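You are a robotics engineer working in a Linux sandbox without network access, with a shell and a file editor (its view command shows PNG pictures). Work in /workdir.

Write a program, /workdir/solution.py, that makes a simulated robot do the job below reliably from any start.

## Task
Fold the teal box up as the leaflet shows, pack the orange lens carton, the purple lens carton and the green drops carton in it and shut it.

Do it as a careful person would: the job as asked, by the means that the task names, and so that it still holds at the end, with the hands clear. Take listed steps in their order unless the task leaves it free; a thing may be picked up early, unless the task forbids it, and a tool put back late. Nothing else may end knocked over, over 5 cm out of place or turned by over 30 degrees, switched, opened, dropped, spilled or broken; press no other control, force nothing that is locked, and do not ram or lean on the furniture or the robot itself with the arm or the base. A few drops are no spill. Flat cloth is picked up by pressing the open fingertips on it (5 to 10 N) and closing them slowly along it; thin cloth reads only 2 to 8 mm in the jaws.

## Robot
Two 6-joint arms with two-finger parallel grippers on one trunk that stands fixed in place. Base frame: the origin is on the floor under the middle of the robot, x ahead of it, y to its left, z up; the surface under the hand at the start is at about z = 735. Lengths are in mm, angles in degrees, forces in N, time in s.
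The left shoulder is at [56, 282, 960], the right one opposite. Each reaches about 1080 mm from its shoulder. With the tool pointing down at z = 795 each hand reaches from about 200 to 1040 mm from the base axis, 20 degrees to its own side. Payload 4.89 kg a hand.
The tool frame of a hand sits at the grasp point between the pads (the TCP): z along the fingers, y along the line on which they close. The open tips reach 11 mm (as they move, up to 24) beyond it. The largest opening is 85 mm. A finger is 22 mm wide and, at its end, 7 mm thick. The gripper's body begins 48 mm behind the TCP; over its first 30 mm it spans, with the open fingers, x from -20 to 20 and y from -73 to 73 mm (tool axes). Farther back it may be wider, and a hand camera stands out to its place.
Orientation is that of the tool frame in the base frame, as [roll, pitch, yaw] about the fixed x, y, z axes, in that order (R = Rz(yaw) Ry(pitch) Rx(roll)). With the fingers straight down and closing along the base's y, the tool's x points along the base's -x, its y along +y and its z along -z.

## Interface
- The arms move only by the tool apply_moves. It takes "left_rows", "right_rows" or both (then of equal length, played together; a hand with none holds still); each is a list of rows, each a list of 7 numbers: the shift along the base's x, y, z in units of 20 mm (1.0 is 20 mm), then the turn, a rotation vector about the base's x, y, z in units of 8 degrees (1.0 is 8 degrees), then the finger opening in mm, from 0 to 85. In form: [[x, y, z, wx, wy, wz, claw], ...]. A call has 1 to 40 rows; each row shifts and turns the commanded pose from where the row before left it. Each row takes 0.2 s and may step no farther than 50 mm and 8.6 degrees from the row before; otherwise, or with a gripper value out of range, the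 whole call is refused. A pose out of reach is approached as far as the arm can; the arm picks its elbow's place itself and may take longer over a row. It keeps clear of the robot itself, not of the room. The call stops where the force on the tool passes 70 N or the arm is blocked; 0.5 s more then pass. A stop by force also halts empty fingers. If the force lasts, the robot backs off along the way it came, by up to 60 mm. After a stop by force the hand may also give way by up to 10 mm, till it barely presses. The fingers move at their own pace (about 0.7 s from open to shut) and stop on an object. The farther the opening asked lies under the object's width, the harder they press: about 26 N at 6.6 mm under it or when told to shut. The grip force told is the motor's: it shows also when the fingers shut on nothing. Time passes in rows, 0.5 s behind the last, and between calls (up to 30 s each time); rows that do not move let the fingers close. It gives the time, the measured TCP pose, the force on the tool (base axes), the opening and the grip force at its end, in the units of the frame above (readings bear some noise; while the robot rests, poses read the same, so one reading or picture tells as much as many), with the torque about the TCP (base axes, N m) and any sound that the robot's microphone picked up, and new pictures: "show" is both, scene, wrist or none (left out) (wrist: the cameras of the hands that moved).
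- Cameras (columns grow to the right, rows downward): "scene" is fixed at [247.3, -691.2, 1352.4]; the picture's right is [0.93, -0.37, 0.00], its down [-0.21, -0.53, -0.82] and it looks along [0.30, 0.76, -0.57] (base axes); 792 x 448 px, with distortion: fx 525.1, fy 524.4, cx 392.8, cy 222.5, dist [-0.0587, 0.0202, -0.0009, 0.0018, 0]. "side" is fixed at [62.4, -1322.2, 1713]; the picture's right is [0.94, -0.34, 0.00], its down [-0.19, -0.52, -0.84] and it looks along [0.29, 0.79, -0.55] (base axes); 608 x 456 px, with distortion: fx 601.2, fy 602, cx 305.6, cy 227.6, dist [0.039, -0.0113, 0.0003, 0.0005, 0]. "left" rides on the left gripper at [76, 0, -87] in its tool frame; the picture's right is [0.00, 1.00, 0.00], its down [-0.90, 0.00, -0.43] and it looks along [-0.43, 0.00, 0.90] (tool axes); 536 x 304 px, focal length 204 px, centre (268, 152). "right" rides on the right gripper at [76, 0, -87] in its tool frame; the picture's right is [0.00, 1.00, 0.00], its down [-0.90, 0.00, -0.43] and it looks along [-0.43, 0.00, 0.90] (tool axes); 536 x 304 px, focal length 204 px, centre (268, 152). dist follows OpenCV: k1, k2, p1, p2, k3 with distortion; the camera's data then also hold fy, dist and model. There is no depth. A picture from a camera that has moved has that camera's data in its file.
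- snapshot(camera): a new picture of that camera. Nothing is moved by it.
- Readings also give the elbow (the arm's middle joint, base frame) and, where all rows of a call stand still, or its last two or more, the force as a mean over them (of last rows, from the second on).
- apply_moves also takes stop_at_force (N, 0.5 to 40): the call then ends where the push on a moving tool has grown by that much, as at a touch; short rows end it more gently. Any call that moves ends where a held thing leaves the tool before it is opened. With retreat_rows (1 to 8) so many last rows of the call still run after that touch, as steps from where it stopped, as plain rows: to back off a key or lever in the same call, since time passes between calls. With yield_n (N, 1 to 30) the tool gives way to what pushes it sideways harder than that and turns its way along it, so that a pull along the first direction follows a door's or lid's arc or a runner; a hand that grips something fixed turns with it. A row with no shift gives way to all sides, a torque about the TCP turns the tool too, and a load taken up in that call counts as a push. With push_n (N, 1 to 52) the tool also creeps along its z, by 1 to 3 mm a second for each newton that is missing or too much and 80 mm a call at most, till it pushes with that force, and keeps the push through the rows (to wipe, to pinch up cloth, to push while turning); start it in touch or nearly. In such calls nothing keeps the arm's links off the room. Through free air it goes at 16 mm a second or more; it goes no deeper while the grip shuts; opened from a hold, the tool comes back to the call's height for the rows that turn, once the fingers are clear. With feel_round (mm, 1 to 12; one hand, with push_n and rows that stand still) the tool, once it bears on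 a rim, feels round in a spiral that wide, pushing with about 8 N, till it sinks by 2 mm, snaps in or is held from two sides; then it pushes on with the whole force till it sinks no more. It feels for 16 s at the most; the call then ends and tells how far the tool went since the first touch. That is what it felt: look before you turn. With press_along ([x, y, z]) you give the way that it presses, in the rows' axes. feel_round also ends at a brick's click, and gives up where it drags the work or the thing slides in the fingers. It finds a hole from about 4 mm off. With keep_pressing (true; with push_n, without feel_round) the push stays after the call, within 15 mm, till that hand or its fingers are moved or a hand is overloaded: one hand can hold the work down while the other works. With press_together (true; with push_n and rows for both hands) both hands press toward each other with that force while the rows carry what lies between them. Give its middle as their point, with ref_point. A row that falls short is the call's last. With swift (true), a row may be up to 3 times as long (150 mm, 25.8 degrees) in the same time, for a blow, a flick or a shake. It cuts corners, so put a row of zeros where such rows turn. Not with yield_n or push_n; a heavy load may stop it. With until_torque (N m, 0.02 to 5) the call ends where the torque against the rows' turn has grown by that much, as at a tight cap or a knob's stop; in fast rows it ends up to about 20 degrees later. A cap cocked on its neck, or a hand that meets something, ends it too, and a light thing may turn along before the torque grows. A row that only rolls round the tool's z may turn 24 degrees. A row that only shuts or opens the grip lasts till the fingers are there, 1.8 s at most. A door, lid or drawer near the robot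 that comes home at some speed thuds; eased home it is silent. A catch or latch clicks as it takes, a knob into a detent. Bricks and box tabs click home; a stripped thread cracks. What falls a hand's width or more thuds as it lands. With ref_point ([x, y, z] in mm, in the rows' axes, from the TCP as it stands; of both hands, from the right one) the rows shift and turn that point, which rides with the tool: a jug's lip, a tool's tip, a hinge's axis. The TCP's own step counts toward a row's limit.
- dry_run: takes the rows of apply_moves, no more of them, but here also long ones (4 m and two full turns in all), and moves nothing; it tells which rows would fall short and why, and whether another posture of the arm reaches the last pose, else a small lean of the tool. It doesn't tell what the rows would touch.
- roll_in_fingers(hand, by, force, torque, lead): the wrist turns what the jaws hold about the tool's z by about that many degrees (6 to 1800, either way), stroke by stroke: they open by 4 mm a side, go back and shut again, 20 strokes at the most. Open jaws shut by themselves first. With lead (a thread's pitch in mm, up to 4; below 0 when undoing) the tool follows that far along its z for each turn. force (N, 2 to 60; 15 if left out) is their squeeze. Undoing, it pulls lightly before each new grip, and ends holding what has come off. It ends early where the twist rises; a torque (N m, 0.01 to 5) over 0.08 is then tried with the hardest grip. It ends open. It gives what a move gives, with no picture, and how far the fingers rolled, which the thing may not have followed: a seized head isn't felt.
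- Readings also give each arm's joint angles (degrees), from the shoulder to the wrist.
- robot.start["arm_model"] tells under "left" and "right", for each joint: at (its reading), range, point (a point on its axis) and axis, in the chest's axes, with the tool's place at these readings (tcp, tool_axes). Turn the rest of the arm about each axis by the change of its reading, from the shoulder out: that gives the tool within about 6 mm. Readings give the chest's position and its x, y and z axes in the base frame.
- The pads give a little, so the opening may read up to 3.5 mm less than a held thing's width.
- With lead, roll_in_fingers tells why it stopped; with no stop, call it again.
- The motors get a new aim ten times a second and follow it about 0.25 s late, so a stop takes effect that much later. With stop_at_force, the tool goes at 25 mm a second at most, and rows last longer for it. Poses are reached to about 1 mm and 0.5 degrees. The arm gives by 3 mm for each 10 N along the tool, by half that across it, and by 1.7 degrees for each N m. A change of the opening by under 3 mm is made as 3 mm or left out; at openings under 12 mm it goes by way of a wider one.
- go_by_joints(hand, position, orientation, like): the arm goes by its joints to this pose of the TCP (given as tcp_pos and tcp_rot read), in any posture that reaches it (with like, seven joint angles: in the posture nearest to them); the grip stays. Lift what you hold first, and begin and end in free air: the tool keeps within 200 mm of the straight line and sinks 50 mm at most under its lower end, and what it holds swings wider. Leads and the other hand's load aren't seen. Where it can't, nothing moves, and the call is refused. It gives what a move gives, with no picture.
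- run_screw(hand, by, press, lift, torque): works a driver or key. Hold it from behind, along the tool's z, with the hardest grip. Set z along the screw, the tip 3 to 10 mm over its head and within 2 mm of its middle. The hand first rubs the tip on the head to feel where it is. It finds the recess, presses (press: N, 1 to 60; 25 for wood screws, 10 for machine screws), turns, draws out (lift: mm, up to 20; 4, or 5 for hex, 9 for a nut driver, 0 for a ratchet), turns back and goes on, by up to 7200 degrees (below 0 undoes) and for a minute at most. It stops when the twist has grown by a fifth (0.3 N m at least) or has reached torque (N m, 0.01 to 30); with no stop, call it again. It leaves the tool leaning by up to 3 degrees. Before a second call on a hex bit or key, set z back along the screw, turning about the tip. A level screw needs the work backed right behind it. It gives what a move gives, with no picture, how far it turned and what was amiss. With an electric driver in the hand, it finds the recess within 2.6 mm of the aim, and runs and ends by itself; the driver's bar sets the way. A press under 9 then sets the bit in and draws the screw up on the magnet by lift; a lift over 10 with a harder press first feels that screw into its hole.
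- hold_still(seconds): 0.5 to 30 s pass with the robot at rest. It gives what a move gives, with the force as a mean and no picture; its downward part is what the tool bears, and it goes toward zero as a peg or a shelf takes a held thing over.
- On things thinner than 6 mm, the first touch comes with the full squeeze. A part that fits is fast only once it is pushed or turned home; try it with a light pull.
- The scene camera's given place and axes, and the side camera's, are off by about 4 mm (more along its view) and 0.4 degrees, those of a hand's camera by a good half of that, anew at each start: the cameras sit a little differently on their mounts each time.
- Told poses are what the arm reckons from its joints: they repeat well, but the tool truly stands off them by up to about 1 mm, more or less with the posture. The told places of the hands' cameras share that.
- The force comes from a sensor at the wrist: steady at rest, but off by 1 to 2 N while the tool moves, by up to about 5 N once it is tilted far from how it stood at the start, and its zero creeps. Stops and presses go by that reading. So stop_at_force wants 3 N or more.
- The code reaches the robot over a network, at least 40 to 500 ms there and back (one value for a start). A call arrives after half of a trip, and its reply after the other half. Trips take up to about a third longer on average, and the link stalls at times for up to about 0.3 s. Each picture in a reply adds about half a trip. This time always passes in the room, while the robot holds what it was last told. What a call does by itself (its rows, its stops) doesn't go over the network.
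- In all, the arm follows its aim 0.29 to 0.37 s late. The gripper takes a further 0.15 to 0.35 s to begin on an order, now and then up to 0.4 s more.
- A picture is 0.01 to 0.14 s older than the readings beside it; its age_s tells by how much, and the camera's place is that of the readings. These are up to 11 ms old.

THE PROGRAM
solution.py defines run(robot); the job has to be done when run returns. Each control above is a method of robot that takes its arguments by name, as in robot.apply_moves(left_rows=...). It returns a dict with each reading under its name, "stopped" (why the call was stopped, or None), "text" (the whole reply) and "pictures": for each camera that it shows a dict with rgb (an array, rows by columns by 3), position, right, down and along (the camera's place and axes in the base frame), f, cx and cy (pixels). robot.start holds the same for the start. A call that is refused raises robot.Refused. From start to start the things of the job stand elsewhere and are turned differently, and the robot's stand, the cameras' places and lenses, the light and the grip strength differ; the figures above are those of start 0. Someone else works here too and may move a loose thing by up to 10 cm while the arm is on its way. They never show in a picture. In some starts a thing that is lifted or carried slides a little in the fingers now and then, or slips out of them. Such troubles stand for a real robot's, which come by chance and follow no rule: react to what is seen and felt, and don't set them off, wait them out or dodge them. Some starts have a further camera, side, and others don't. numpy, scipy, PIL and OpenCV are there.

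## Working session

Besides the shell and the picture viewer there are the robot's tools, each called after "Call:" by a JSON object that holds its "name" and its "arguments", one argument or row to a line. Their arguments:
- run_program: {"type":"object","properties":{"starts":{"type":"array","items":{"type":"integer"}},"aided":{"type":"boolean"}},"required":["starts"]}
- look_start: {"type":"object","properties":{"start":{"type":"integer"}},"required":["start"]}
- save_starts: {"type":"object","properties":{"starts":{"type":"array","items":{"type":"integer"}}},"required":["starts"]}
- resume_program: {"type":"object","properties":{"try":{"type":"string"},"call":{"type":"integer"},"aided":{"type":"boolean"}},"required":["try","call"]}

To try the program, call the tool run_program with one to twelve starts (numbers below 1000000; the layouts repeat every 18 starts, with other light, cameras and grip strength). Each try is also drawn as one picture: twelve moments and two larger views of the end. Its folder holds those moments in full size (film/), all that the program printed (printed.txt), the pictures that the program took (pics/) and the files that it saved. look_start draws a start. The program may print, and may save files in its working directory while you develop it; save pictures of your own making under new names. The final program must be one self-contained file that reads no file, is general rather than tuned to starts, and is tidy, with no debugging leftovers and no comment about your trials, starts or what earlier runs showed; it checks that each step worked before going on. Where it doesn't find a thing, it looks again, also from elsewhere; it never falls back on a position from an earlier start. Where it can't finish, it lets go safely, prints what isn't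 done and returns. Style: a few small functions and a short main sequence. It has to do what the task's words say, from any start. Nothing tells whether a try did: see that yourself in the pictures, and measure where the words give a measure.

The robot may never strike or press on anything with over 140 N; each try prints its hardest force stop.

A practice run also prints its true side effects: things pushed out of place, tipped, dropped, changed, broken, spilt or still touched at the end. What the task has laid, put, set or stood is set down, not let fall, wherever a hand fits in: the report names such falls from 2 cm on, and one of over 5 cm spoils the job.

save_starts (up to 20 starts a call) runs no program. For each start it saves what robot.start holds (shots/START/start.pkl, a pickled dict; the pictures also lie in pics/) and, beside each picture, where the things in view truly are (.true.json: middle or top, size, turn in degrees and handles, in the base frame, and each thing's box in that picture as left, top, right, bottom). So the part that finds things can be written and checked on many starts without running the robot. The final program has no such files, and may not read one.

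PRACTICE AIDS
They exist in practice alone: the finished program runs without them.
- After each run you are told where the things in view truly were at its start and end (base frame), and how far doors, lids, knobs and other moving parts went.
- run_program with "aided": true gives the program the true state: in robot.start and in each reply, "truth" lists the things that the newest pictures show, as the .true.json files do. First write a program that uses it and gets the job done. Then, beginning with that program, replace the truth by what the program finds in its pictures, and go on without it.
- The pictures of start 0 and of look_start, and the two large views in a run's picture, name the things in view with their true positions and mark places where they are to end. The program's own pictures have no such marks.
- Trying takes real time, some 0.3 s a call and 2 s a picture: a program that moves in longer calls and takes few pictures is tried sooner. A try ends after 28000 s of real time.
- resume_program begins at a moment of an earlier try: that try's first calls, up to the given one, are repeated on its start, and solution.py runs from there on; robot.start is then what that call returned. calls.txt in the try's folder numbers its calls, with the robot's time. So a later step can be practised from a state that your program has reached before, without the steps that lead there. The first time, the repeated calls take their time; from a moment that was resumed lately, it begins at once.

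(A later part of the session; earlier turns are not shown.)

```bash
cd /workdir; cat src/a_model.py src/b_vision.py
```

```text
"""Fold the teal mailer box, pack the three cartons in it and shut it.

Box frame: the origin lies on the table under the middle of the box's floor, v points to the lid
and u across. The "front" hand works on the side of the front wall, the "back" hand on the side
of the lid. Folded card springs back, so each panel is folded well past its place and held there,
while the other hand pins the box to the table.
"""
import re
from collections import namedtuple
from contextlib import suppress
from itertools import dropwhile, product

import cv2
import numpy as np
from scipy.ndimage import binary_closing, binary_fill_holes
from scipy.optimize import least_squares, minimize
from scipy.spatial.transform import Rotation

TABLE = 735.0
U, V, Z = np.eye(3)
BASE = np.zeros(3)                       # the base frame, at the table's height, as a thing's pose
ARM_BASE = {"left": np.array([60.0, 420.0]), "right": np.array([60.0, -420.0])}
CAMERA = np.array([76.0, 0.0, -87.0])    # a hand's camera in its tool frame
HALF = 1.3                               # half the card's thickness
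WALL = 53.5                              # a wall's height from hinge to hinge
GRIP_HEIGHT = 4                          # the fingertips over a gripped carton's underside
TEAL = 175                               # hues are in degrees
MARGIN = 30                              # pixels added round a picture
CELL = 5                                 # the grid on which the table is mapped
CELLS = np.mgrid[150:1150:CELL, -750:800:CELL, TABLE:TABLE + 1][..., 0].transpose(1, 2, 0)
Pose = namedtuple("Pose", "place axes opening")
# A carton is set down at its "entry" (u, v, turn), where the hand fits in, then slid to u = "slot".
# Its corners have to stay above "least" (u, v), clear of the lid's tabs and of the cartons to come.
Carton = namedtuple("Carton", "name hue chroma size entry slot least")
CARTONS = [Carton("green drops carton", 130, 0.075, (84, 36, 18), (0, 53, 0), 0, (-72, 29)),
           Carton("orange lens carton", 24, 0.35, (92, 44, 19), (12, -16, 90), 42, (13, -72)),
           Carton("purple lens carton", 268, 0.1, (92, 44, 19), (-17, -16, 90), -17, (-72, -72))]


class Failed(Exception):
    """A step that could not be done."""


class OutOfReach(Failed):
    """An arm fell short of where it was sent."""


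# ---------------------------------------------------------------- geometry

def cos(degrees):
    return np.cos(np.radians(degrees))


def sin(degrees):
    return np.sin(np.radians(degrees))


def at(u, v, z=0.0):
    return np.array([u, v, z], float)


def turn(axis, degrees):
    return cv2.Rodrigues(np.radians(degrees) * np.asarray(axis, float))[0]


def wrap(degrees, period=360):
    return (degrees + period / 2) % period - period / 2


def placed(points, pose):
    """Points of a thing in the base frame; its pose is x, y and turn."""
    return points @ turn(Z, pose[2]).T + [pose[0], pose[1], TABLE]


def relative(pose, frame):
    """A thing's pose in the frame of another."""
    return np.r_[(at(*pose[:2]) - at(*frame[:2])) @ turn(Z, frame[2])[:, :2], wrap(pose[2] - frame[2])]


def close_to(pose, other, distance, degrees):
    offset = relative(pose, other)
    return np.hypot(*offset[:2]) < distance and abs(offset[2]) < degrees


def tool(fingers, camera):
    """Tool axes with the fingers along one direction and the camera toward another."""
    x = camera - fingers * (camera @ fingers)
    x = x / np.linalg.norm(x)
    return np.c_[x, np.cross(fingers, x), fingers]


def lean(side, degrees, camera):
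    """Tool axes with the fingers down and the hand leaning toward a side."""
    return tool(-sin(degrees) * side - cos(degrees) * Z, camera)


def finger_length(opening):
    return 24 - 57.15 + np.sqrt(57.15 ** 2 - (opening / 2 - 5.6) ** 2)


def tips(frame, point, axes, opening=0, side=0 * U):
    """The pose that brings the fingertips' middle, or the pad on one side, to a point of a thing."""
    offset = at(0, np.sign(axes[:, 1] @ side) * opening / 2, finger_length(opening))
    return Pose(placed(point - axes @ offset, frame), turn(Z, frame[2]) @ axes, opening)


def eye(frame, point, camera, tilt=0):
    """The pose that brings the hand's camera to a point, on that side of the hand."""
    axes = lean(-camera, tilt, camera)
    return Pose(placed(point - axes @ CAMERA, frame), turn(Z, frame[2]) @ axes, 85)


def spaced(start, poses, step):
    """A path through these poses, one pose for each row of a move."""
    path = []
    for pose in poses:
        shift, spin = pose.place - start.place, Rotation.from_matrix(pose.axes @ start.axes.T).as_rotvec(degrees=True)
        count = int(np.ceil(max(np.linalg.norm(shift) / step, np.linalg.norm(spin) / 8, 1)))
        path += [Pose(start.place + shift * k / count, turn(spin, k / count) @ start.axes, pose.opening)
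                 for k in range(1, count + 1)]
        start = pose
    return path


def block(carton, margin=0):
    """A carton's corners in its own frame, the lower four first."""
    corners = np.array([(x, y, z) for z in (0, 2) for x, y in ((-1, -1), (1, -1), (1, 1), (-1, 1))])
    return corners * (np.array(carton.size) / 2 + [margin, margin, 0])


def make_panels():
    """The blank as it lies flat. Each panel: parent, a point of its hinge, way out, outline."""
    def strip(*corners):
        return list(corners) + [(-u, v) for u, v in corners[::-1]]

    panels = {"floor": (None, (0, 0), U, strip((76.5, -82), (76.5, 81))),
              "front": ("floor", (0, -82), -V, strip((77, -82), (77, -135.5))),
              "top": ("front", (0, -135.5), -V, strip((73.5, -135.5), (73.5, -142))),
              "inner": ("top", (0, -142), -V, strip((73.5, -142), (70.5, -192.3), (59, -192.3), (59, -195.3),
                                                    (25, -195.3), (25, -192.3))),
              "back": ("floor", (0, 81), V, strip((77, 81), (77, 134.5))),
              "lid": ("back", (0, 134.5), V, strip((72.3, 134.5), (72.3, 288))),
              "flap": ("lid", (0, 288), V, strip((67, 288), (55, 332)))}
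    side = [(76.5, -79.3), (129, -79.3), (129, 79.3), (76.5, 79.3)]
    ear = [(79.5, 79.3), (127, 79.3), (127, 118), (117.5, 138), (79.5, 138)]
    wing = [(72.3, 141), (84, 146), (104, 166), (116.5, 190), (116.5, 263), (72.3, 280)]
    for s in (1, -1):
        panels["side", s] = ("floor", (76.5 * s, 0), s * U, [(s * u, v) for u, v in side])
        panels["wing", s] = ("lid", (72.3 * s, 0), s * U, [(s * u, v) for u, v in wing])
        for e in (1, -1):
            panels["ear", s, e] = (("side", s), (0, 79.3 * e), e * V, [(s * u, e * v) for u, v in ear])
    return {name: (parent, at(*hinge, HALF), out, np.array([at(*p, HALF) for p in outline]))
            for name, (parent, hinge, out, outline) in panels.items()}


PANELS = make_panels()
SPRUNG = {"front": 52, "top": 35, "inner": 70}    # the front wall, rolled over and let go
LOCKED = dict.fromkeys([*SPRUNG, ("side", 1), ("side", -1)], 90)


def folded(angles):
    """Each panel's turn and shift from flat, for these hinge angles."""
    moves = {None: (np.eye(3), np.zeros(3))}
    for name, (parent, hinge, out, _) in PANELS.items():
        fold = turn(np.cross(out, Z), angles.get(name, 0))
        rotation, shift = moves[parent]
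        moves[name] = (rotation @ fold, rotation @ (hinge - fold @ hinge) + shift)
    return moves


def outlines(angles, pose):
    """Each panel's corners in the base frame."""
    moves = folded(angles)
    return {name: placed(PANELS[name][3] @ moves[name][0].T + moves[name][1], pose) for name in PANELS}


def rim(corners, spacing):
    """Points along a closed outline, clear of its corners, with the outline's direction at each."""
    points, directions = [], []
    for a, b in zip(corners, np.roll(corners, -1, 0)):
        length = np.linalg.norm(b - a)
        for t in np.arange(4, length - 3, spacing):
            points.append(a + (b - a) * t / length)
            directions.append((b - a) / length)
    return np.array(points), np.array(directions)


# ---------------------------------------------------------------- seeing

class View:
    """A hand camera's picture, balanced so that the table is white."""

    def __init__(self, picture, mount):
        rgb = picture["rgb"].astype(np.float32)
        pixels = rgb[::3, ::3].reshape(-1, 3)
        pixels = pixels[np.ptp(pixels, axis=1) < 0.3 * pixels.max(1)]
        light, level = pixels.sum(1), np.percentile(pixels.sum(1), 85)
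        self.rgb = rgb / np.median(pixels[(light > 0.75 * level) & (light <= level)], 0)
        smooth = cv2.GaussianBlur(self.rgb, (0, 0), 0.7)
        self.hue, strength, light = cv2.split(cv2.cvtColor(smooth, cv2.COLOR_RGB2HSV))
        self.chroma = strength * light
        self.teal = (abs(wrap(self.hue - TEAL)) < 20) & (strength > 0.33) & (self.chroma > 0.07)
        self.dark = (light < 0.4) & ~self.teal
        enclosed = binary_fill_holes(binary_closing(self.teal, np.ones((5, 5))))
        self.evidence = np.select([self.teal | enclosed, self.dark], [1, 0], -1).astype(np.float32)
        self.place = np.array(picture["position"], float)
        self.axes = np.array([picture["right"], picture["down"], picture["along"]], float)
        self.f, self.centre = picture["f"], np.array([picture["cx"], picture["cy"]]) - 0.5
        self.mount = mount    # how the camera truly sits: a shift in mm and a turn in mrad

    def project(self, points, mount=None):
        mount = self.mount if mount is None else mount
        local = (points - self.place) @ self.axes.T
        local = local + mount[:3] + np.cross(mount[3:] / 1000, local)
        return self.f * local[..., :2] / np.maximum(local[..., 2:], 10) + self.centre

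    def ground(self, pixels, z):
        rays = np.c_[(pixels - self.centre) / self.f, np.ones(len(pixels))] @ self.axes
        return self.place + rays * (z - self.place[2]) / np.minimum(rays[:, 2:], -0.05)

    def cover(self, polygons):
        mask = np.zeros(self.teal.shape, np.uint8)
        for corners in polygons:
            cv2.fillPoly(mask, [np.rint(16 * self.project(corners)).astype(np.int32)], 1, shift=4)
        return mask


def sample(image, pixels, outside=0.0):
    pixels = pixels.astype(np.float32)
    return cv2.remap(image.astype(np.float32), pixels[..., 0], pixels[..., 1], cv2.INTER_LINEAR,
                     borderMode=cv2.BORDER_CONSTANT, borderValue=outside)


def silhouette(view, angles, pose):
    """Points of the box's expected outline in a view: panel, flat place, pixel, outward normal."""
    moves, mask = folded(angles), view.cover(outlines(angles, pose).values())
    viewer = turn(Z, -pose[2]) @ (view.place - [pose[0], pose[1], TABLE])
    for name in PANELS:
        rotation, shift = moves[name]
        flat, along = rim(PANELS[name][3], 5)
        flat[:, 2] += HALF * np.sign((rotation.T @ (viewer - shift))[2] - HALF)
        pixels, ahead = (view.project(placed(p @ rotation.T + shift, pose)) for p in (flat, flat + along))
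        normals = (ahead - pixels)[:, ::-1] * [1, -1]
        normals /= np.linalg.norm(normals, axis=1, keepdims=True) + 1e-9
        for way in (normals, -normals):
            probes = pixels[:, None] + way[:, None] * np.array([3, 5.5, -2.5, -5])[:, None]
            covered = sample(mask, probes, 0.5)
            keep = (covered[:, :2].max(1) < 0.1) & (covered[:, 2:].min(1) > 0.9)
            if keep.any():
                yield name, flat[keep], pixels[keep], way[keep]


def find_edges(view, pixels, normals, reach):
    """How far along each normal teal turns into table (nan where it doesn't), and which are unhidden."""
    steps = np.arange(-reach - 4, reach + 4.1, 0.5)
    probes = pixels[:, None] + normals[:, None] * steps[:, None]
    teal = sample(np.maximum(view.rgb[..., 1] - view.rgb[..., 0], 0), probes)
    dark = sample(view.dark, probes, 1.0)
    offsets = np.full(len(pixels), np.nan)
    for i, line in enumerate(teal):
        k = 8 + np.argmax(np.convolve(line, [-1] * 8 + [0] + [1] * 8, "valid"))
        inner, outer = line[k - 8:k - 4].mean(), line[k + 5:k + 9].mean()
        if inner > 0.08 and outer < 0.35 * inner and dark[i, k + 4:k + 9].max() < 0.5:
            offsets[i] = steps[k - 4] - 0.25 + 0.5 * np.clip((line[k - 4:k + 5] - outer) / (inner - outer), 0, 1).sum()
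    return offsets, dark[:, abs(steps) <= 4].max(1) < 0.5


def fit_box(views, angles, pose, free=(), calibrate=False):
    """Fit the pose, the free hinges and perhaps the camera's mount to the teal outline.

    Returns the pose, the angles, the mount and the share of the outline that is where it should be."""
    start = np.r_[pose, [angles[name] for name in free], views[0].mount, 0.0]
    spread = np.r_[100, 100, 50, [30] * len(free), np.repeat([0.8, 1.5], 3) * (1 if calibrate else 1e-4), 0.5]

    def unpack(x):
        return x[:3], {**angles, **dict(zip(free, x[3:-7]))}, x[-7:-1]

    def misses(x, matches):
        now, bent, mount = unpack(x)
        moves = folded(bent)
        return np.concatenate([[0.0]] + [
            ((view.project(placed(flat @ moves[name][0].T + moves[name][1], now), mount) - seen) * way).sum(1) + x[-1]
            for view, name, flat, seen, way in matches])

    x = start
    for reach in (12, 7, 3, 3):
        matches, expected = [], 0
        for view in views:
            for name, flat, pixels, way in silhouette(view, unpack(x)[1], x[:3]):
                offsets, unhidden = find_edges(view, pixels, way, reach)
                ok = np.isfinite(offsets)
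                matches.append((view, name, flat[ok], (pixels + way * offsets[:, None])[ok], way[ok]))
                expected += (unhidden | ok).sum()
        x = start + spread * least_squares(
            lambda d: np.r_[misses(start + spread * d, matches), 0.5 * d], (x - start) / spread,
            loss="cauchy", f_scale=reach / 5, x_scale="jac", max_nfev=12).x
    return (*unpack(x), (abs(misses(x, matches)) < 1.2).sum() / max(expected, 40))


def search_box(views, angles):
    """The box's pose and the quality of its fit, wherever it lies in these views."""
    shape = outlines(angles, (0, 0, 0)).values()
    points = np.concatenate([c.mean(0) + (c - c.mean(0)) * share for c in shape for share in (0.4, 0.9)])
    maps = [cv2.GaussianBlur(view.evidence, (0, 0), 3) for view in views]
    places = np.mgrid[200:1000:14, -500:600:14, 0:1].reshape(3, -1).T.astype(float)
    places = places[sum(sample(m, v.project(places + TABLE * Z)[None])[0] for v, m in zip(views, maps)) > 0]
    if not len(places):
        return None, 0.0
    guesses = []
    for yaw in range(-180, 180, 5):
        trial = places[:, None] + points @ turn(Z, yaw).T
        score = sum(sample(m, v.project(trial)).sum(1) for v, m in zip(views, maps))
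        guesses.append((score.max(), (*places[score.argmax(), :2], yaw)))
    peaks = [guess for k, guess in enumerate(guesses) if guess == max(guesses[(k + j) % 72] for j in range(-4, 5))]
    fits = [fit_box(views, angles, guess) for _, guess in sorted(peaks)[-3:]]
    pose, _, _, quality = max(fits, key=lambda fit: fit[3])
    return pose, quality


def likeliest(view, shapes, pose):
    """Of several sets of hinge angles, the one with which the box best covers the teal in a view."""
    return max(shapes, key=lambda angles: (view.cover(outlines(angles, pose).values()) * view.evidence).sum())


class Patch:
    """A patch of a carton's colour in a view."""

    def __init__(self, view, shown, blob):
        self.view, self.pixels = view, np.argwhere(blob & (shown > 0.5))[:, ::-1]
        low, high = self.pixels.min(0), self.pixels.max(0) + 2 * MARGIN
        self.origin, window = low - MARGIN, np.s_[low[1]:high[1], low[0]:high[0]]
        self.shown = np.pad(shown, MARGIN)[window]
        self.unhidden = np.pad(~view.dark | (shown > 0.5), MARGIN)[window]

    def match(self, corners):
        """How well a carton with these corners and a white label fits the patch, and what share of it shows."""
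        top, shapes = corners[4:], [(corners, 255)]
        if (self.view.place - top[0]) @ (top[0] - corners[0]) > 0:
            shapes.append((np.concatenate([top[:2] + share * (top[3] - top[0]) for share in (0.08, 0.38)]), 0))
        drawn = np.zeros(4 * np.array(self.shown.shape), np.uint8)
        for points, value in shapes:
            pixels = 4 * (self.view.project(points) - self.origin + 0.5) - 0.5
            cv2.fillConvexPoly(drawn, cv2.convexHull(np.rint(16 * pixels).astype(np.int32)), value, shift=4)
        drawn = cv2.resize(drawn, self.shown.shape[::-1], interpolation=cv2.INTER_AREA) / 255
        visible = (drawn * self.unhidden).sum()
        return 2 * (drawn * self.shown).sum() / (visible + self.shown.sum()), visible / (drawn.sum() + 1)


def find_patches(view, carton):
    """The largest patches of a carton's colour in a view."""
    shown = np.clip(view.chroma / carton.chroma - 0.5, 0, 1) * (abs(wrap(view.hue - carton.hue)) < 22)
    shown = cv2.morphologyEx(shown.astype(np.float32), cv2.MORPH_CLOSE, np.ones((3, 3)))
    _, blobs, stats, _ = cv2.connectedComponentsWithStats(cv2.dilate(np.uint8(shown > 0.5), np.ones((9, 9))))
    areas = stats[:, cv2.CC_STAT_AREA]
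    return [Patch(view, shown, blobs == k) for k in 1 + np.argsort(-areas[1:])[:3] if 400 < areas[k] < 40000]


def climb(rating, x, sizes):
    """From x, the nearest peak of a rating, sought in steps of these sizes."""
    for size in sizes:
        x = minimize(lambda x: -rating(x), x, method="Nelder-Mead", options=dict(
            initial_simplex=x + size * np.eye(len(x) + 1, len(x)), xatol=size / 10, fatol=0.001)).x
    return x


def find_carton(view, carton, bottom=0.0):
    """The pose of a carton that lies flat, and how well that matches the view, from 0 to 1."""
    corners, best = block(carton) + bottom * Z, (None, 0.0)
    for patch, flip in product(find_patches(view, carton), (0, 180)):
        def rating(pose):
            return patch.match(placed(corners, pose))[0]

        middle, (a, b), yaw = cv2.minAreaRect(np.float32(view.ground(patch.pixels, TABLE + corners[4, 2])[:, :2]))
        guess = np.array([*middle, yaw + 90 * (a < b) + flip])
        pose = climb(rating, max((guess + turn(Z, guess[2]) @ (v * V) for v in range(-12, 13, 3)), key=rating), (6, 2))
        best = max(best, (pose, np.prod(patch.match(placed(corners, pose)))), key=lambda found: found[1])
    return best


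def find_tilted(views, carton, pose):
    """A carton's middle and axes, however it lies, from close views of its rough pose."""
    def size(patch):
        return (np.linalg.norm(patch.view.ground(patch.pixels, TABLE + 25)[:, :2] - pose[:2], axis=1) < 80).sum()

    patches = [max(patches, key=size) for view in views if (patches := find_patches(view, carton))]
    patches = [patch for patch in patches if size(patch) > 250]
    if len(patches) < 2:
        raise Failed(f"the {carton.name} was not where it had been seen")
    corners = block(carton) - carton.size[2] / 2 * Z

    def rating(x):
        points = x[:3] + corners @ turn(x[3:], 1).T
        return np.mean([patch.match(points)[0] for patch in patches]) + 0.01 * min(0, points[:, 2].min() - TABLE)

    sights = [np.array([p.view.ground(p.pixels, TABLE + z).mean(0) for p in patches]) for z in range(10, 130, 4)]
    surface, fits = min(sights, key=lambda points: points.std(0).sum()).mean(0), []
    for roll in range(0, 360, 45):
        turns = Rotation.from_euler("xyz", list(product([roll], range(-80, 81, 20), range(0, 360, 15))), True)
        middles = surface - 10 * Z - turns.apply(7 * V) * (cos(roll) > 0.5)
        fits.append(climb(rating, max(np.c_[middles, turns.as_rotvec(degrees=True)], key=rating), [8]))
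    x = climb(rating, max(fits, key=rating), (6, 3))
    return x[:3], turn(x[3:], 1)
```

```bash
cd /workdir; cat src/c_place.py src/d_rig.py src/e_find.py
```

```text
# ---------------------------------------------------------------- making room

def room_map(views, things):
    """For each cell of the table, the distance to anything but these things: a rim, a wall, the leaflet."""
    plain = np.zeros(CELLS.shape[:2], bool)
    cluttered = plain.copy()
    for view in views:
        fingers = view.dark.astype(np.uint8)
        fingers[:int(view.centre[1]) + 20] = 0
        hidden = cv2.dilate(fingers, np.ones((23, 23), np.uint8)) > 0
        own = cv2.dilate(view.cover(things), np.ones((17, 17), np.uint8)) > 0
        shade = np.log(cv2.GaussianBlur(view.rgb, (0, 0), 1.0) + 0.1)
        contrast = cv2.morphologyEx(shade, cv2.MORPH_GRADIENT, np.ones((5, 5), np.uint8)).max(2)
        pixels = view.project(CELLS)
        plain |= sample(~hidden, pixels) > 0.9
        cluttered |= sample(((contrast > 0.2) | view.dark | view.teal) & ~own & ~hidden, pixels) > 0.3
    free = np.pad(plain & ~cluttered, 1).astype(np.uint8)
    _, labels, stats, _ = cv2.connectedComponentsWithStats(cv2.morphologyEx(free, cv2.MORPH_OPEN, np.ones((25, 25))))
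    table = labels == 1 + stats[1:, cv2.CC_STAT_AREA].argmax()
    return CELL * cv2.distanceTransform(table.astype(np.uint8), cv2.DIST_L2, 5)[1:-1, 1:-1]


def room_at(room, points):
    return sample(room, (points[..., 1::-1] - CELLS[0, 0, 1::-1]) / CELL)


def strain(name, points):
    """By how much these points lie outside the comfortable reach of an arm."""
    distance = np.linalg.norm(points[..., :2] - ARM_BASE[name], axis=-1)
    across = -np.sign(ARM_BASE[name][1]) * points[..., 1]
    return np.maximum(0, np.maximum(330 - distance, distance - 850)) + 2 * np.maximum(0, across - 200)


def roles(yaw):
    """The names of the front hand and the back hand."""
    return ("right", "left") if cos(yaw) > 0 else ("left", "right")


def choose_workplace(room, box):
    """Where to fold: square to the robot, with room all round and within reach of both arms."""
    yaw = 0 if cos(box[2]) > 0 else 180
    front, back = roles(yaw)
    places = np.mgrid[350:850:10, -200:300:10, TABLE:TABLE + 1].reshape(3, -1).T[:, None]
    ahead = turn(Z, yaw) @ V
    needed = np.array([u * U + v * ahead for u in range(-150, 201, 25) for v in range(-240, 381, 20)])
    cost = np.maximum(0, 30 - room_at(room, places + needed)).reshape(len(places), 15, -1).max(2).sum(1)
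    for name, works in ((front, [(-120, 0), (120, 0), (0, -230), (0, 215)]), (back, [(-110, 230), (110, 230), (0, 340)])):
        cost += 2 * strain(name, places + [u * U + v * ahead for u, v in works]).sum(1)
    cost += 0.05 * np.linalg.norm(places[:, 0, :2] - (at(480, 0) - 30 * ahead)[:2], axis=1)
    return np.array([*places[cost.argmin(), 0, :2], yaw])


def trail(start, end):
    """The table's cells that the flat box covers on its way between two poses, or that the hands need there."""
    mask = np.zeros(CELLS.shape[:2], np.uint8)
    shapes = [placed(np.array([at(-165, -250), at(165, -250), at(165, 385), at(-165, 385)]), end)]
    for share in np.linspace(0, 1, 12):
        shapes += outlines({}, start + share * np.r_[end[:2] - start[:2], wrap(end[2] - start[2])]).values()
    for corners in shapes:
        cv2.fillPoly(mask, [np.rint((corners[:, 1::-1] - CELLS[0, 0, 1::-1]) / CELL).astype(np.int32)], 1)
    return CELL * cv2.distanceTransform(1 - mask, cv2.DIST_L2, 5)


def choose_parking(room, clear, name, carton, others, workplace):
    """A free place for a carton, off the box's trail and within reach of that arm."""
    cost = 3 * np.maximum(0, 90 - room) + np.maximum(0, 110 - clear) + 5 * np.maximum(0, 60 - clear)
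    cost = cost + 3 * strain(name, CELLS) + 0.15 * np.linalg.norm(CELLS[..., :2] - carton[:2], axis=-1)
    cost += 0.1 * np.linalg.norm(CELLS[..., :2] - workplace[:2], axis=-1)
    for other in others:
        cost += 5 * np.maximum(0, 120 - np.linalg.norm(CELLS[..., :2] - other[:2], axis=-1))
    return np.r_[CELLS.reshape(-1, 3)[cost.argmin(), :2], 90]


# ---------------------------------------------------------------- moving

class Hand:
    """One arm: where it was last sent, what it reads and what it sees."""

    def __init__(self, rig, name):
        self.rig, self.name, self.mount, self.pressing = rig, name, np.zeros(6), False
        self.aim = Pose(None, None, min(85, round(float(self.read("opening")))))
        self.sync()

    def read(self, key):
        return np.array(self.rig.reply[f"{self.name}_{key}"], float)

    def sync(self):
        """Take the measured pose as the one that the next rows start from."""
        axes = Rotation.from_euler("xyz", self.read("tcp_rot"), degrees=True).as_matrix()
        self.aim = Pose(self.read("tcp_pos"), axes, self.aim.opening)

    def shifted(self, shift, opening=None):
        return Pose(self.aim.place + shift, self.aim.axes, self.aim.opening if opening is None else opening)

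    def rows(self, path):
        rows = []
        for pose in path:
            spin = Rotation.from_matrix(pose.axes @ self.aim.axes.T).as_rotvec(degrees=True)
            rows.append([*(pose.place - self.aim.place) / 20, *spin / 8, pose.opening])
            self.aim = pose
        return np.array(rows).tolist()

    def move(self, poses, **options):
        return self.rig.move({self: poses}, **options)

    def touch(self, pose, force, step):
        """Move toward a pose until something is felt. Returns how far short of it that was."""
        self.move([pose], step=step, stop_at_force=force)
        return np.linalg.norm(self.read("tcp_pos") - pose.place)

    def grip(self, opening):
        self.move([self.shifted(0, opening)] * 4)
        return float(self.read("opening"))

    def press(self, force, along=-Z, seconds=1.2):
        """Press on, and keep pressing until this hand is moved again."""
        self.move([self.aim] * round(5 * seconds), push_n=force, press_along=along.tolist(), keep_pressing=True)
        self.pressing = True

    def lift_off(self):
        if self.pressing:
            self.pressing = False
            self.move([self.shifted(30 * Z)] * 2, step=15)
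            self.sync()

    def travel(self, pose, clearance=45):
        """Go to a pose through free air, over the box, with the camera passing on the robot's side."""
        self.lift_off()
        self.sync()
        stops = [pose]
        if self.aim.axes[:, 0] @ pose.axes[:, 0] < 0.1:
            stops.insert(0, Pose((self.aim.place + pose.place) / 2, tool(-Z, -U), pose.opening))
        path = [self.rig.above(stop, clearance + 20) for stop in [self.aim, *spaced(self.aim, stops, 40)]]
        try:
            self.move(path + [pose] * 3, step=48)
        except OutOfReach:
            self.move([pose] * 3)
        self.sync()

    def rest(self):
        self.travel(tips(BASE, at(440, 1.25 * ARM_BASE[self.name][1], 260), tool(-Z, -U), 85))

    def look(self, pose=None):
        if pose is not None:
            self.travel(pose)
        return View(self.rig.robot.snapshot(camera=self.name)["pictures"][self.name], self.mount)


class Rig:
    """The robot's two hands, and what is known of the box, the cartons and the table."""

    def __init__(self, robot):
        self.robot, self.reply = robot, robot.start
        self.hands = {name: Hand(self, name) for name in ARM_BASE}
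        self.box = self.workplace = self.room = self.front = self.back = self.near = None
        self.angles = {}
        self.cartons = dict.fromkeys(CARTONS)    # their poses, until all are packed
        self.astray = set()                      # cartons that have fallen or can't be gripped as they lie

    def tips(self, *arguments):
        return tips(self.box, *arguments)

    def rims(self, spacing):
        """Points along all edges of the box."""
        return np.concatenate([rim(corners, spacing)[0] for corners in outlines(self.angles, self.box).values()])

    def above(self, pose, clearance):
        """The pose, raised if need be over what stands on the table round it."""
        height = TABLE + 60
        if self.box is not None:
            points = self.rims(20)
            distance = np.linalg.norm(points[:, :2] - pose.place[:2], axis=1)
            height = max(TABLE + 20, (points[:, 2] - 1.5 * np.maximum(0, distance - 80)).max())
        return pose._replace(place=np.r_[pose.place[:2], max(pose.place[2], height + clearance)])

    def wait(self, seconds):
        self.reply = self.robot.hold_still(seconds=seconds)

    def move(self, poses, step=40, **options):
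        """Send hands through their lists of poses. Returns False if a touch ended the move."""
        paths = {hand: spaced(hand.aim, wanted, step) for hand, wanted in poses.items()}
        count = max(map(len, paths.values()))
        paths = {hand: path + path[-1:] * (count - len(path)) for hand, path in paths.items()}
        for first in range(0, count, 40):
            rows = {f"{hand.name}_rows": hand.rows(path[first:first + 40]) for hand, path in paths.items()}
            self.reply = self.robot.apply_moves(**rows, **options)
            why = self.reply["stopped"]
            if not why and "out of reach" not in self.reply["text"]:
                continue
            for hand in paths:
                hand.sync()
            if not why:
                raise OutOfReach("it is out of reach")
            if "held thing left" in why:
                done = min(count - 1, first + int(re.search(r"row (\d+)", why).group(1)))
                return self.move({hand: path[done:] for hand, path in paths.items()}, step, **options)
            if "as much as was asked" in why:
                return False
            raise Failed(why)
        return True

    def withdraw(self):
        """Let go of whatever is held or pressed, and take both hands away."""
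        for hand in sorted(self.hands.values(), key=lambda hand: hand.pressing):
            with suppress(Failed):
                hand.lift_off()
                hand.sync()
                if hand.read("opening") > 15 and hand.read("grasp_force") > 10:
                    hand.touch(hand.shifted((TABLE + 20 - hand.aim.place[2]) * Z), 4, 10)
                if hand.aim.place[2] < TABLE + 200:
                    hand.grip(min(85, round(float(hand.read("opening"))) + 6))
                    hand.move([hand.shifted(-60 * hand.aim.axes[:, 2])], step=15)
            with suppress(Failed):
                hand.rest()


# ---------------------------------------------------------------- finding and arranging things

def survey(rig):
    """Look the table over from high up with both hands, for the box and the cartons."""
    views = []
    for hand in rig.hands.values():
        hand.lift_off()
    rig.move({hand: [hand.shifted(max(0, TABLE + 365 - hand.aim.place[2]) * Z)] for hand in rig.hands.values()})
    for x, y, tilt in ((380, 0.6, 10), (600, 0.6, 0), (480, 1.0, 10), (700, 0.4, 10)):
        rig.move({hand: [eye(BASE, at(x, y * ARM_BASE[name][1], 450), -U, tilt)] * 3
                  for name, hand in rig.hands.items()})
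        views += [hand.look() for hand in rig.hands.values()]
        if len(views) > 2 and recognise(rig, views):
            return views
    raise Failed("the box and the cartons were not all found")


def recognise(rig, views):
    """Update the poses of the box and the cartons from these views. Returns whether all were found."""
    box, quality = None, 0
    if rig.box is not None:
        box, _, _, quality = fit_box(views, rig.angles, rig.box)
    if quality < 0.6:
        box, quality = max((box, quality), search_box(views, rig.angles), key=lambda found: found[1])
    if quality < 0.35:
        return False
    rig.box = box
    for carton, last in rig.cartons.items():
        pose, match = max((find_carton(view, carton) for view in views), key=lambda found: found[1])
        if match > (0.35 if carton in rig.astray else 0.65):
            rig.cartons[carton] = pose
        elif last is None or carton in rig.astray or not in_tray(rig, last):
            return False
    return True


def in_tray(rig, pose):
    return bool((abs(relative(pose, rig.box)[:2]) < 77).all())


def locate(rig, hand, v, *hinges):
    """Look at the box from above one end and update its pose, and perhaps some hinges' angles."""
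    view, angles = hand.look(eye(rig.box, at(0, v, 250), np.sign(v) * V)), {**dict.fromkeys(hinges, 0), **rig.angles}
    if hinges:
        angles = likeliest(view, [{**angles, hinges[0]: angle} for angle in range(0, 121, 10)], rig.box)
    box, angles, _, quality = fit_box([view], angles, rig.box, hinges)
    if quality < 0.5:
        raise Failed("the box was not where it had been seen")
    rig.box, rig.angles = box, angles


def tell_state(rig, hand, side, distance, states):
    """Look at the box from one side, and take the likeliest of these sets of hinge angles."""
    view = hand.look(eye(rig.box, distance * side + 250 * Z, side))
    rig.angles = likeliest(view, [{**rig.angles, **state} for state in states], rig.box)


def calibrate(rig, hand, other):
    """Find how a hand's camera truly sits, from three views of the flat box."""
    other.rest()
    views = [hand.look(eye(rig.box, point + 250 * Z, camera)) for point, camera in
             ((270 * V, V), (30 * V + 110 * rig.near, rig.near), (-180 * V, -V))]
    box, _, mount, quality = fit_box(views, rig.angles, rig.box, calibrate=True)
    if quality < 0.7:
        raise Failed("the box was not where it had been seen")
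    rig.box, hand.mount = box, mount


def drag(rig):
    """Slide the flat box to the workplace, caged between two finger pads in opposite notches of its outline."""
    def pad(hand, pose, side, slack, z):
        point, out = (at(82.5, -147), at(0.71, -0.71)) if hand is rig.front else (at(-103, 149), at(-0.92, 0.38))
        point, out = point * [side, 1, 1], out * [side, 1, 1]
        camera = np.cross(out, Z) * np.sign(np.cross(out, Z) @ rig.near)
        return tips(pose, point + slack * out + z * Z, lean(out, 5, camera), 54, out)

    start, way = rig.box, np.r_[rig.workplace[:2] - rig.box[:2], wrap(rig.workplace[2] - rig.box[2])]
    hands, paths = (rig.front, rig.back), {}
    side = min((1, -1), key=lambda side: sum(strain(hand.name, pad(hand, pose, side, 0, 0).place)
                                             for pose in (start, start + way) for hand in hands))
    shares = np.r_[0, 0, np.linspace(0, 1, 2 + int(np.linalg.norm(way * [1, 1, 3]) / 8)), 1, 1]
    for hand in hands:
        hand.rest()
    for hand in hands:
        hand.travel(pad(hand, start, side, 14, 7))
        z = max(hand.touch(pad(hand, start, side, 14, -5), 3, 1) - 5.5, -0.8)
        hand.move([pad(hand, start, side, 0, z)], step=4)
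        paths[hand] = [pad(hand, start + share * way, side, 0, z) for share in shares]
    rig.move(paths, stop_at_force=15)
    rig.move({hand: [hand.shifted(z * Z, 66) for z in (0, 0, 0, 0, 40)] for hand in hands})
    rig.box = start + way


def free_hand(rig, *poses):
    """The hand that reaches these poses best; the other one gets out of its way."""
    hand, idle = sorted((rig.front, rig.back), key=lambda hand: strain(hand.name, np.array(poses)).sum())
    idle.rest()
    return hand


def parking(rig, carton):
    """A free place for a carton, out of the box's way."""
    pose, others = rig.cartons[carton], [other for key, other in rig.cartons.items() if key != carton]
    name = min((rig.front, rig.back), key=lambda hand: strain(hand.name, pose)).name
    return choose_parking(rig.room, trail(rig.box, rig.workplace), name, pose, others, rig.workplace)


def pick(rig, carton, goal):
    """Take a carton by its long sides with a hand that also reaches the goal, and return that hand."""
    for _ in range(5):
        if carton in rig.astray:
            retrieve(rig, carton)
        pose, width = rig.cartons[carton], carton.size[1]
        hand, axes = free_hand(rig, pose, goal), tool(-Z, -np.sign(cos(pose[2])) * U)
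        seen, match = find_carton(hand.look(rig.above(tips(pose, at(0, 0, 110), axes, 85), 30)), carton)
        if match < 0.55:
            survey(rig)
            continue
        rig.cartons[carton] = seen = np.r_[seen[:2], pose[2] + wrap(seen[2] - pose[2], 180)]
        if not close_to(seen, pose, 25, 25):
            continue
        grip = tips(seen, at(0, 0, GRIP_HEIGHT), axes, width)._replace(opening=width + 18)
        if clearance(rig, carton, grip) < 0:
            rig.astray.add(carton)
            continue
        hand.move([grip._replace(place=grip.place + 30 * Z)] * 3)
        if hand.touch(grip, 5, 10) < 4:
            if abs(hand.grip(width - 4) - width) < 4 and hand.read("grasp_force") > 5:
                return hand
            hand.grip(grip.opening)
    rig.astray.add(carton)
    raise Failed(f"the {carton.name} could not be gripped")


def carry(rig, hand, carton, goal, bottom=0.0):
    """Carry the held carton, low over whatever is on the way, and set it down."""
    width, top = carton.size[1], 75 if bottom else 35
    axes = tool(-Z, -np.sign(cos(goal[2] + 10 * np.sign(ARM_BASE[hand.name][1]))) * U)
    rig.astray.add(carton)
    hand.travel(tips(goal, at(0, 0, top), axes, width - 4), clearance=18)
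    held, match = find_carton(hand.look(), carton, top - GRIP_HEIGHT)
    if hand.read("grasp_force") > 5:
        slid = relative(held, goal)[0] if match > 0.55 else 0
        hand.move([tips(goal, at(-slid, 0, top), axes, width - 4)])
        hand.touch(tips(goal, at(-slid, 0, bottom + GRIP_HEIGHT - 1), axes, width - 4), 4, 5)
    rig.cartons[carton] = goal
    if hand.read("grasp_force") < 5:
        raise Failed(f"the {carton.name} slipped")
    hand.grip(width + 5)
    hand.move([hand.shifted(70 * Z)], step=15)
    rig.astray.remove(carton)


def clearance(rig, carton, grip):
    """By how much a hand that comes down to grip a carton misses the box and the other cartons."""
    others = [rim(placed(block(other)[4:], pose), 5)[0] for other, pose in rig.cartons.items() if other != carton]
    x, y, z = ((np.concatenate([rig.rims(5), *others]) - grip.place) @ grip.axes).T
    behind = finger_length(grip.opening) - z
    return np.max([abs(x) - np.interp(behind, (30, 46), (11, 20)), -10 * behind,
                   abs(y) - grip.opening / 2 - np.interp(behind, (30, 46), (8, 31))], 0).min()


def choose_grip(rig, carton, middle, axes):
    """The best grip from above on a carton that lies any way, and the carton's width in that grip."""
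    options = []
    for k, shift in product((1, 2), range(-30, 31, 10)):
        across, width = axes[:, k], carton.size[k]
        point = middle + shift * axes[:, 0] - TABLE * Z
        if abs(across[2]) < 0.75 and (shift == 0 or abs(axes[2, 0]) < 0.8):
            camera = np.cross(across, Z)
            hold = tool(np.cross(across, camera) / np.linalg.norm(camera), -np.sign(camera[0]) * camera)
            depth = min(6, point[2] - 4 - abs(across[2]) * (width / 2 + 12))
            grip = tips(BASE, point + depth * hold[:, 2], hold, width)._replace(opening=width + 10)
            cost = 20 * abs(across[2]) + 0.1 * abs(shift) - min(clearance(rig, carton, grip), 6)
            options.append((cost, grip, width))
    return min(options, key=lambda option: option[0])[1:]


def set_aside(rig, hand, carton, grip, width):
    """Grip a carton as it lies and lay it on a free place, leaning over if it is held on edge."""
    hand.travel(rig.above(grip._replace(place=grip.place - 60 * grip.axes[:, 2]), 30))
    hand.move([grip._replace(place=grip.place - 40 * grip.axes[:, 2])])
    hand.touch(grip, 5, 5)
    hand.grip(width - 6)
    if hand.read("grasp_force") < 5:
        hand.grip(grip.opening)
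        return False
    on_edge, goal = hand.read("opening") < 27, parking(rig, carton)
    axes = lean(U, 45 * on_edge, V if hand.name == "left" else -V)
    hand.move([hand.shifted(70 * Z)], step=15)
    hand.travel(tips(goal, at(0, 0, 70), axes, width - 6))
    hand.touch(tips(goal, at(0, 0, 14 if on_edge else 4), axes, width - 6), 12, 5)
    hand.grip(width + 12)
    hand.move([hand.shifted(-70 * hand.aim.axes[:, 2])], step=15)
    rig.cartons[carton] = goal
    return True


def draw_away(rig, hand, middle):
    """Set shut fingertips on a carton beside the box and draw it into the open."""
    way = (middle - placed(0 * U, rig.box)) * [1, 1, 0]
    hand.travel(rig.above(tips(BASE, at(*middle[:2], 100), tool(-Z, -U)), 30))
    hand.touch(tips(BASE, at(*middle[:2], 8), tool(-Z, -U)), 4, 5)
    hand.move([hand.aim] * 4 + [hand.shifted(45 * way / np.linalg.norm(way))] * 3, step=2.5, push_n=6)


def push_inward(rig, hand, middle, across):
    """Straddle the wall that keeps the fingers from a carton in the box, and push the carton off it."""
    heading = turn(Z, rig.box[2])
    point, across = (middle - placed(0 * U, rig.box)) @ heading, across @ heading
    out = max((U, -U, V, -V), key=lambda way: (way @ point) * abs(way @ across))
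    along = rig.near if out[1] else -V

    def pad(reach, z):
        return rig.tips(reach * out + np.clip(point @ along, -45, 45) * along + z * Z, tool(-Z, along), 52, -out)

    hand.travel(pad(69, 75))
    hand.move([pad(69, 49), pad(75.5, 49)], step=6)
    hand.touch(pad(75.5, 10), 4, 5)
    hand.touch(hand.shifted(heading @ (-30 * out + 2 * Z)), 8, 4)
    hand.move([hand.shifted(heading @ (4 * out + z * Z)) for z in (0, 70)], step=15)


def retrieve(rig, carton):
    """Bring a carton that is astray to lie flat on a free part of the table."""
    for _ in range(6):
        pose = rig.cartons[carton]
        hand = free_hand(rig, pose)
        eyes = [eye(BASE, at(pose[0] + x, pose[1] + y, 220), -U, 15) for x, y in ((-25, -60), (20, 0), (-25, 60))]
        middle, axes = find_tilted([hand.look(rig.above(spot, 55)) for spot in eyes], carton, pose)
        rig.cartons[carton] = pose = np.r_[middle[:2], np.degrees(np.arctan2(axes[1, 0], axes[0, 0]))]
        gap = clearance(rig, carton, tips(pose, at(0, 0, GRIP_HEIGHT), tool(-Z, U), carton.size[1] + 18))
        if abs(axes[2, 2]) > 0.95 and middle[2] < TABLE + 18 and gap > 5 and not in_tray(rig, pose):
            rig.astray.remove(carton)
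            return
        grip, width = choose_grip(rig, carton, middle, axes)
        if clearance(rig, carton, grip) < -8 or not set_aside(rig, hand, carton, grip, width):
            if in_tray(rig, pose):
                push_inward(rig, hand, middle, grip.axes[:, 1])
            else:
                draw_away(rig, hand, middle)
        rig.back.rest()
        locate(rig, rig.front, -130)
    rig.astray.remove(carton)
    raise Failed(f"the {carton.name} could not be laid flat")


def arrange(rig):
    """Move the cartons out of the way and the box, while it is flat, to the workplace."""
    for _ in range(8):
        if any(angle > 20 for angle in rig.angles.values()):
            rig.workplace = rig.box
        clear = trail(rig.box, rig.workplace)
        blocking = [carton for carton, pose in rig.cartons.items()
                    if room_at(clear, placed(block(carton), pose)[None]).min() < 20]
        if not blocking and close_to(rig.box, rig.workplace, 15, 4):
            return
        for carton in blocking:
            goal = parking(rig, carton)
            carry(rig, pick(rig, carton, goal), carton, goal)
        if not blocking:
            drag(rig)
        survey(rig)
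    raise Failed("there is no room to fold the box")


def make_room(rig):
    """Find everything, choose where to fold and lay the box there."""
    views = survey(rig)
    things = [placed(block(carton, 12)[4:], pose) for carton, pose in rig.cartons.items()]
    rig.room = room_map(views, things + list(outlines(rig.angles, rig.box).values()))
    rig.workplace = choose_workplace(rig.room, rig.box)
    rig.front, rig.back = (rig.hands[name] for name in roles(rig.workplace[2]))
    rig.near = -np.sign(cos(rig.workplace[2])) * U
    arrange(rig)
    calibrate(rig, rig.back, rig.front)
    calibrate(rig, rig.front, rig.back)
```

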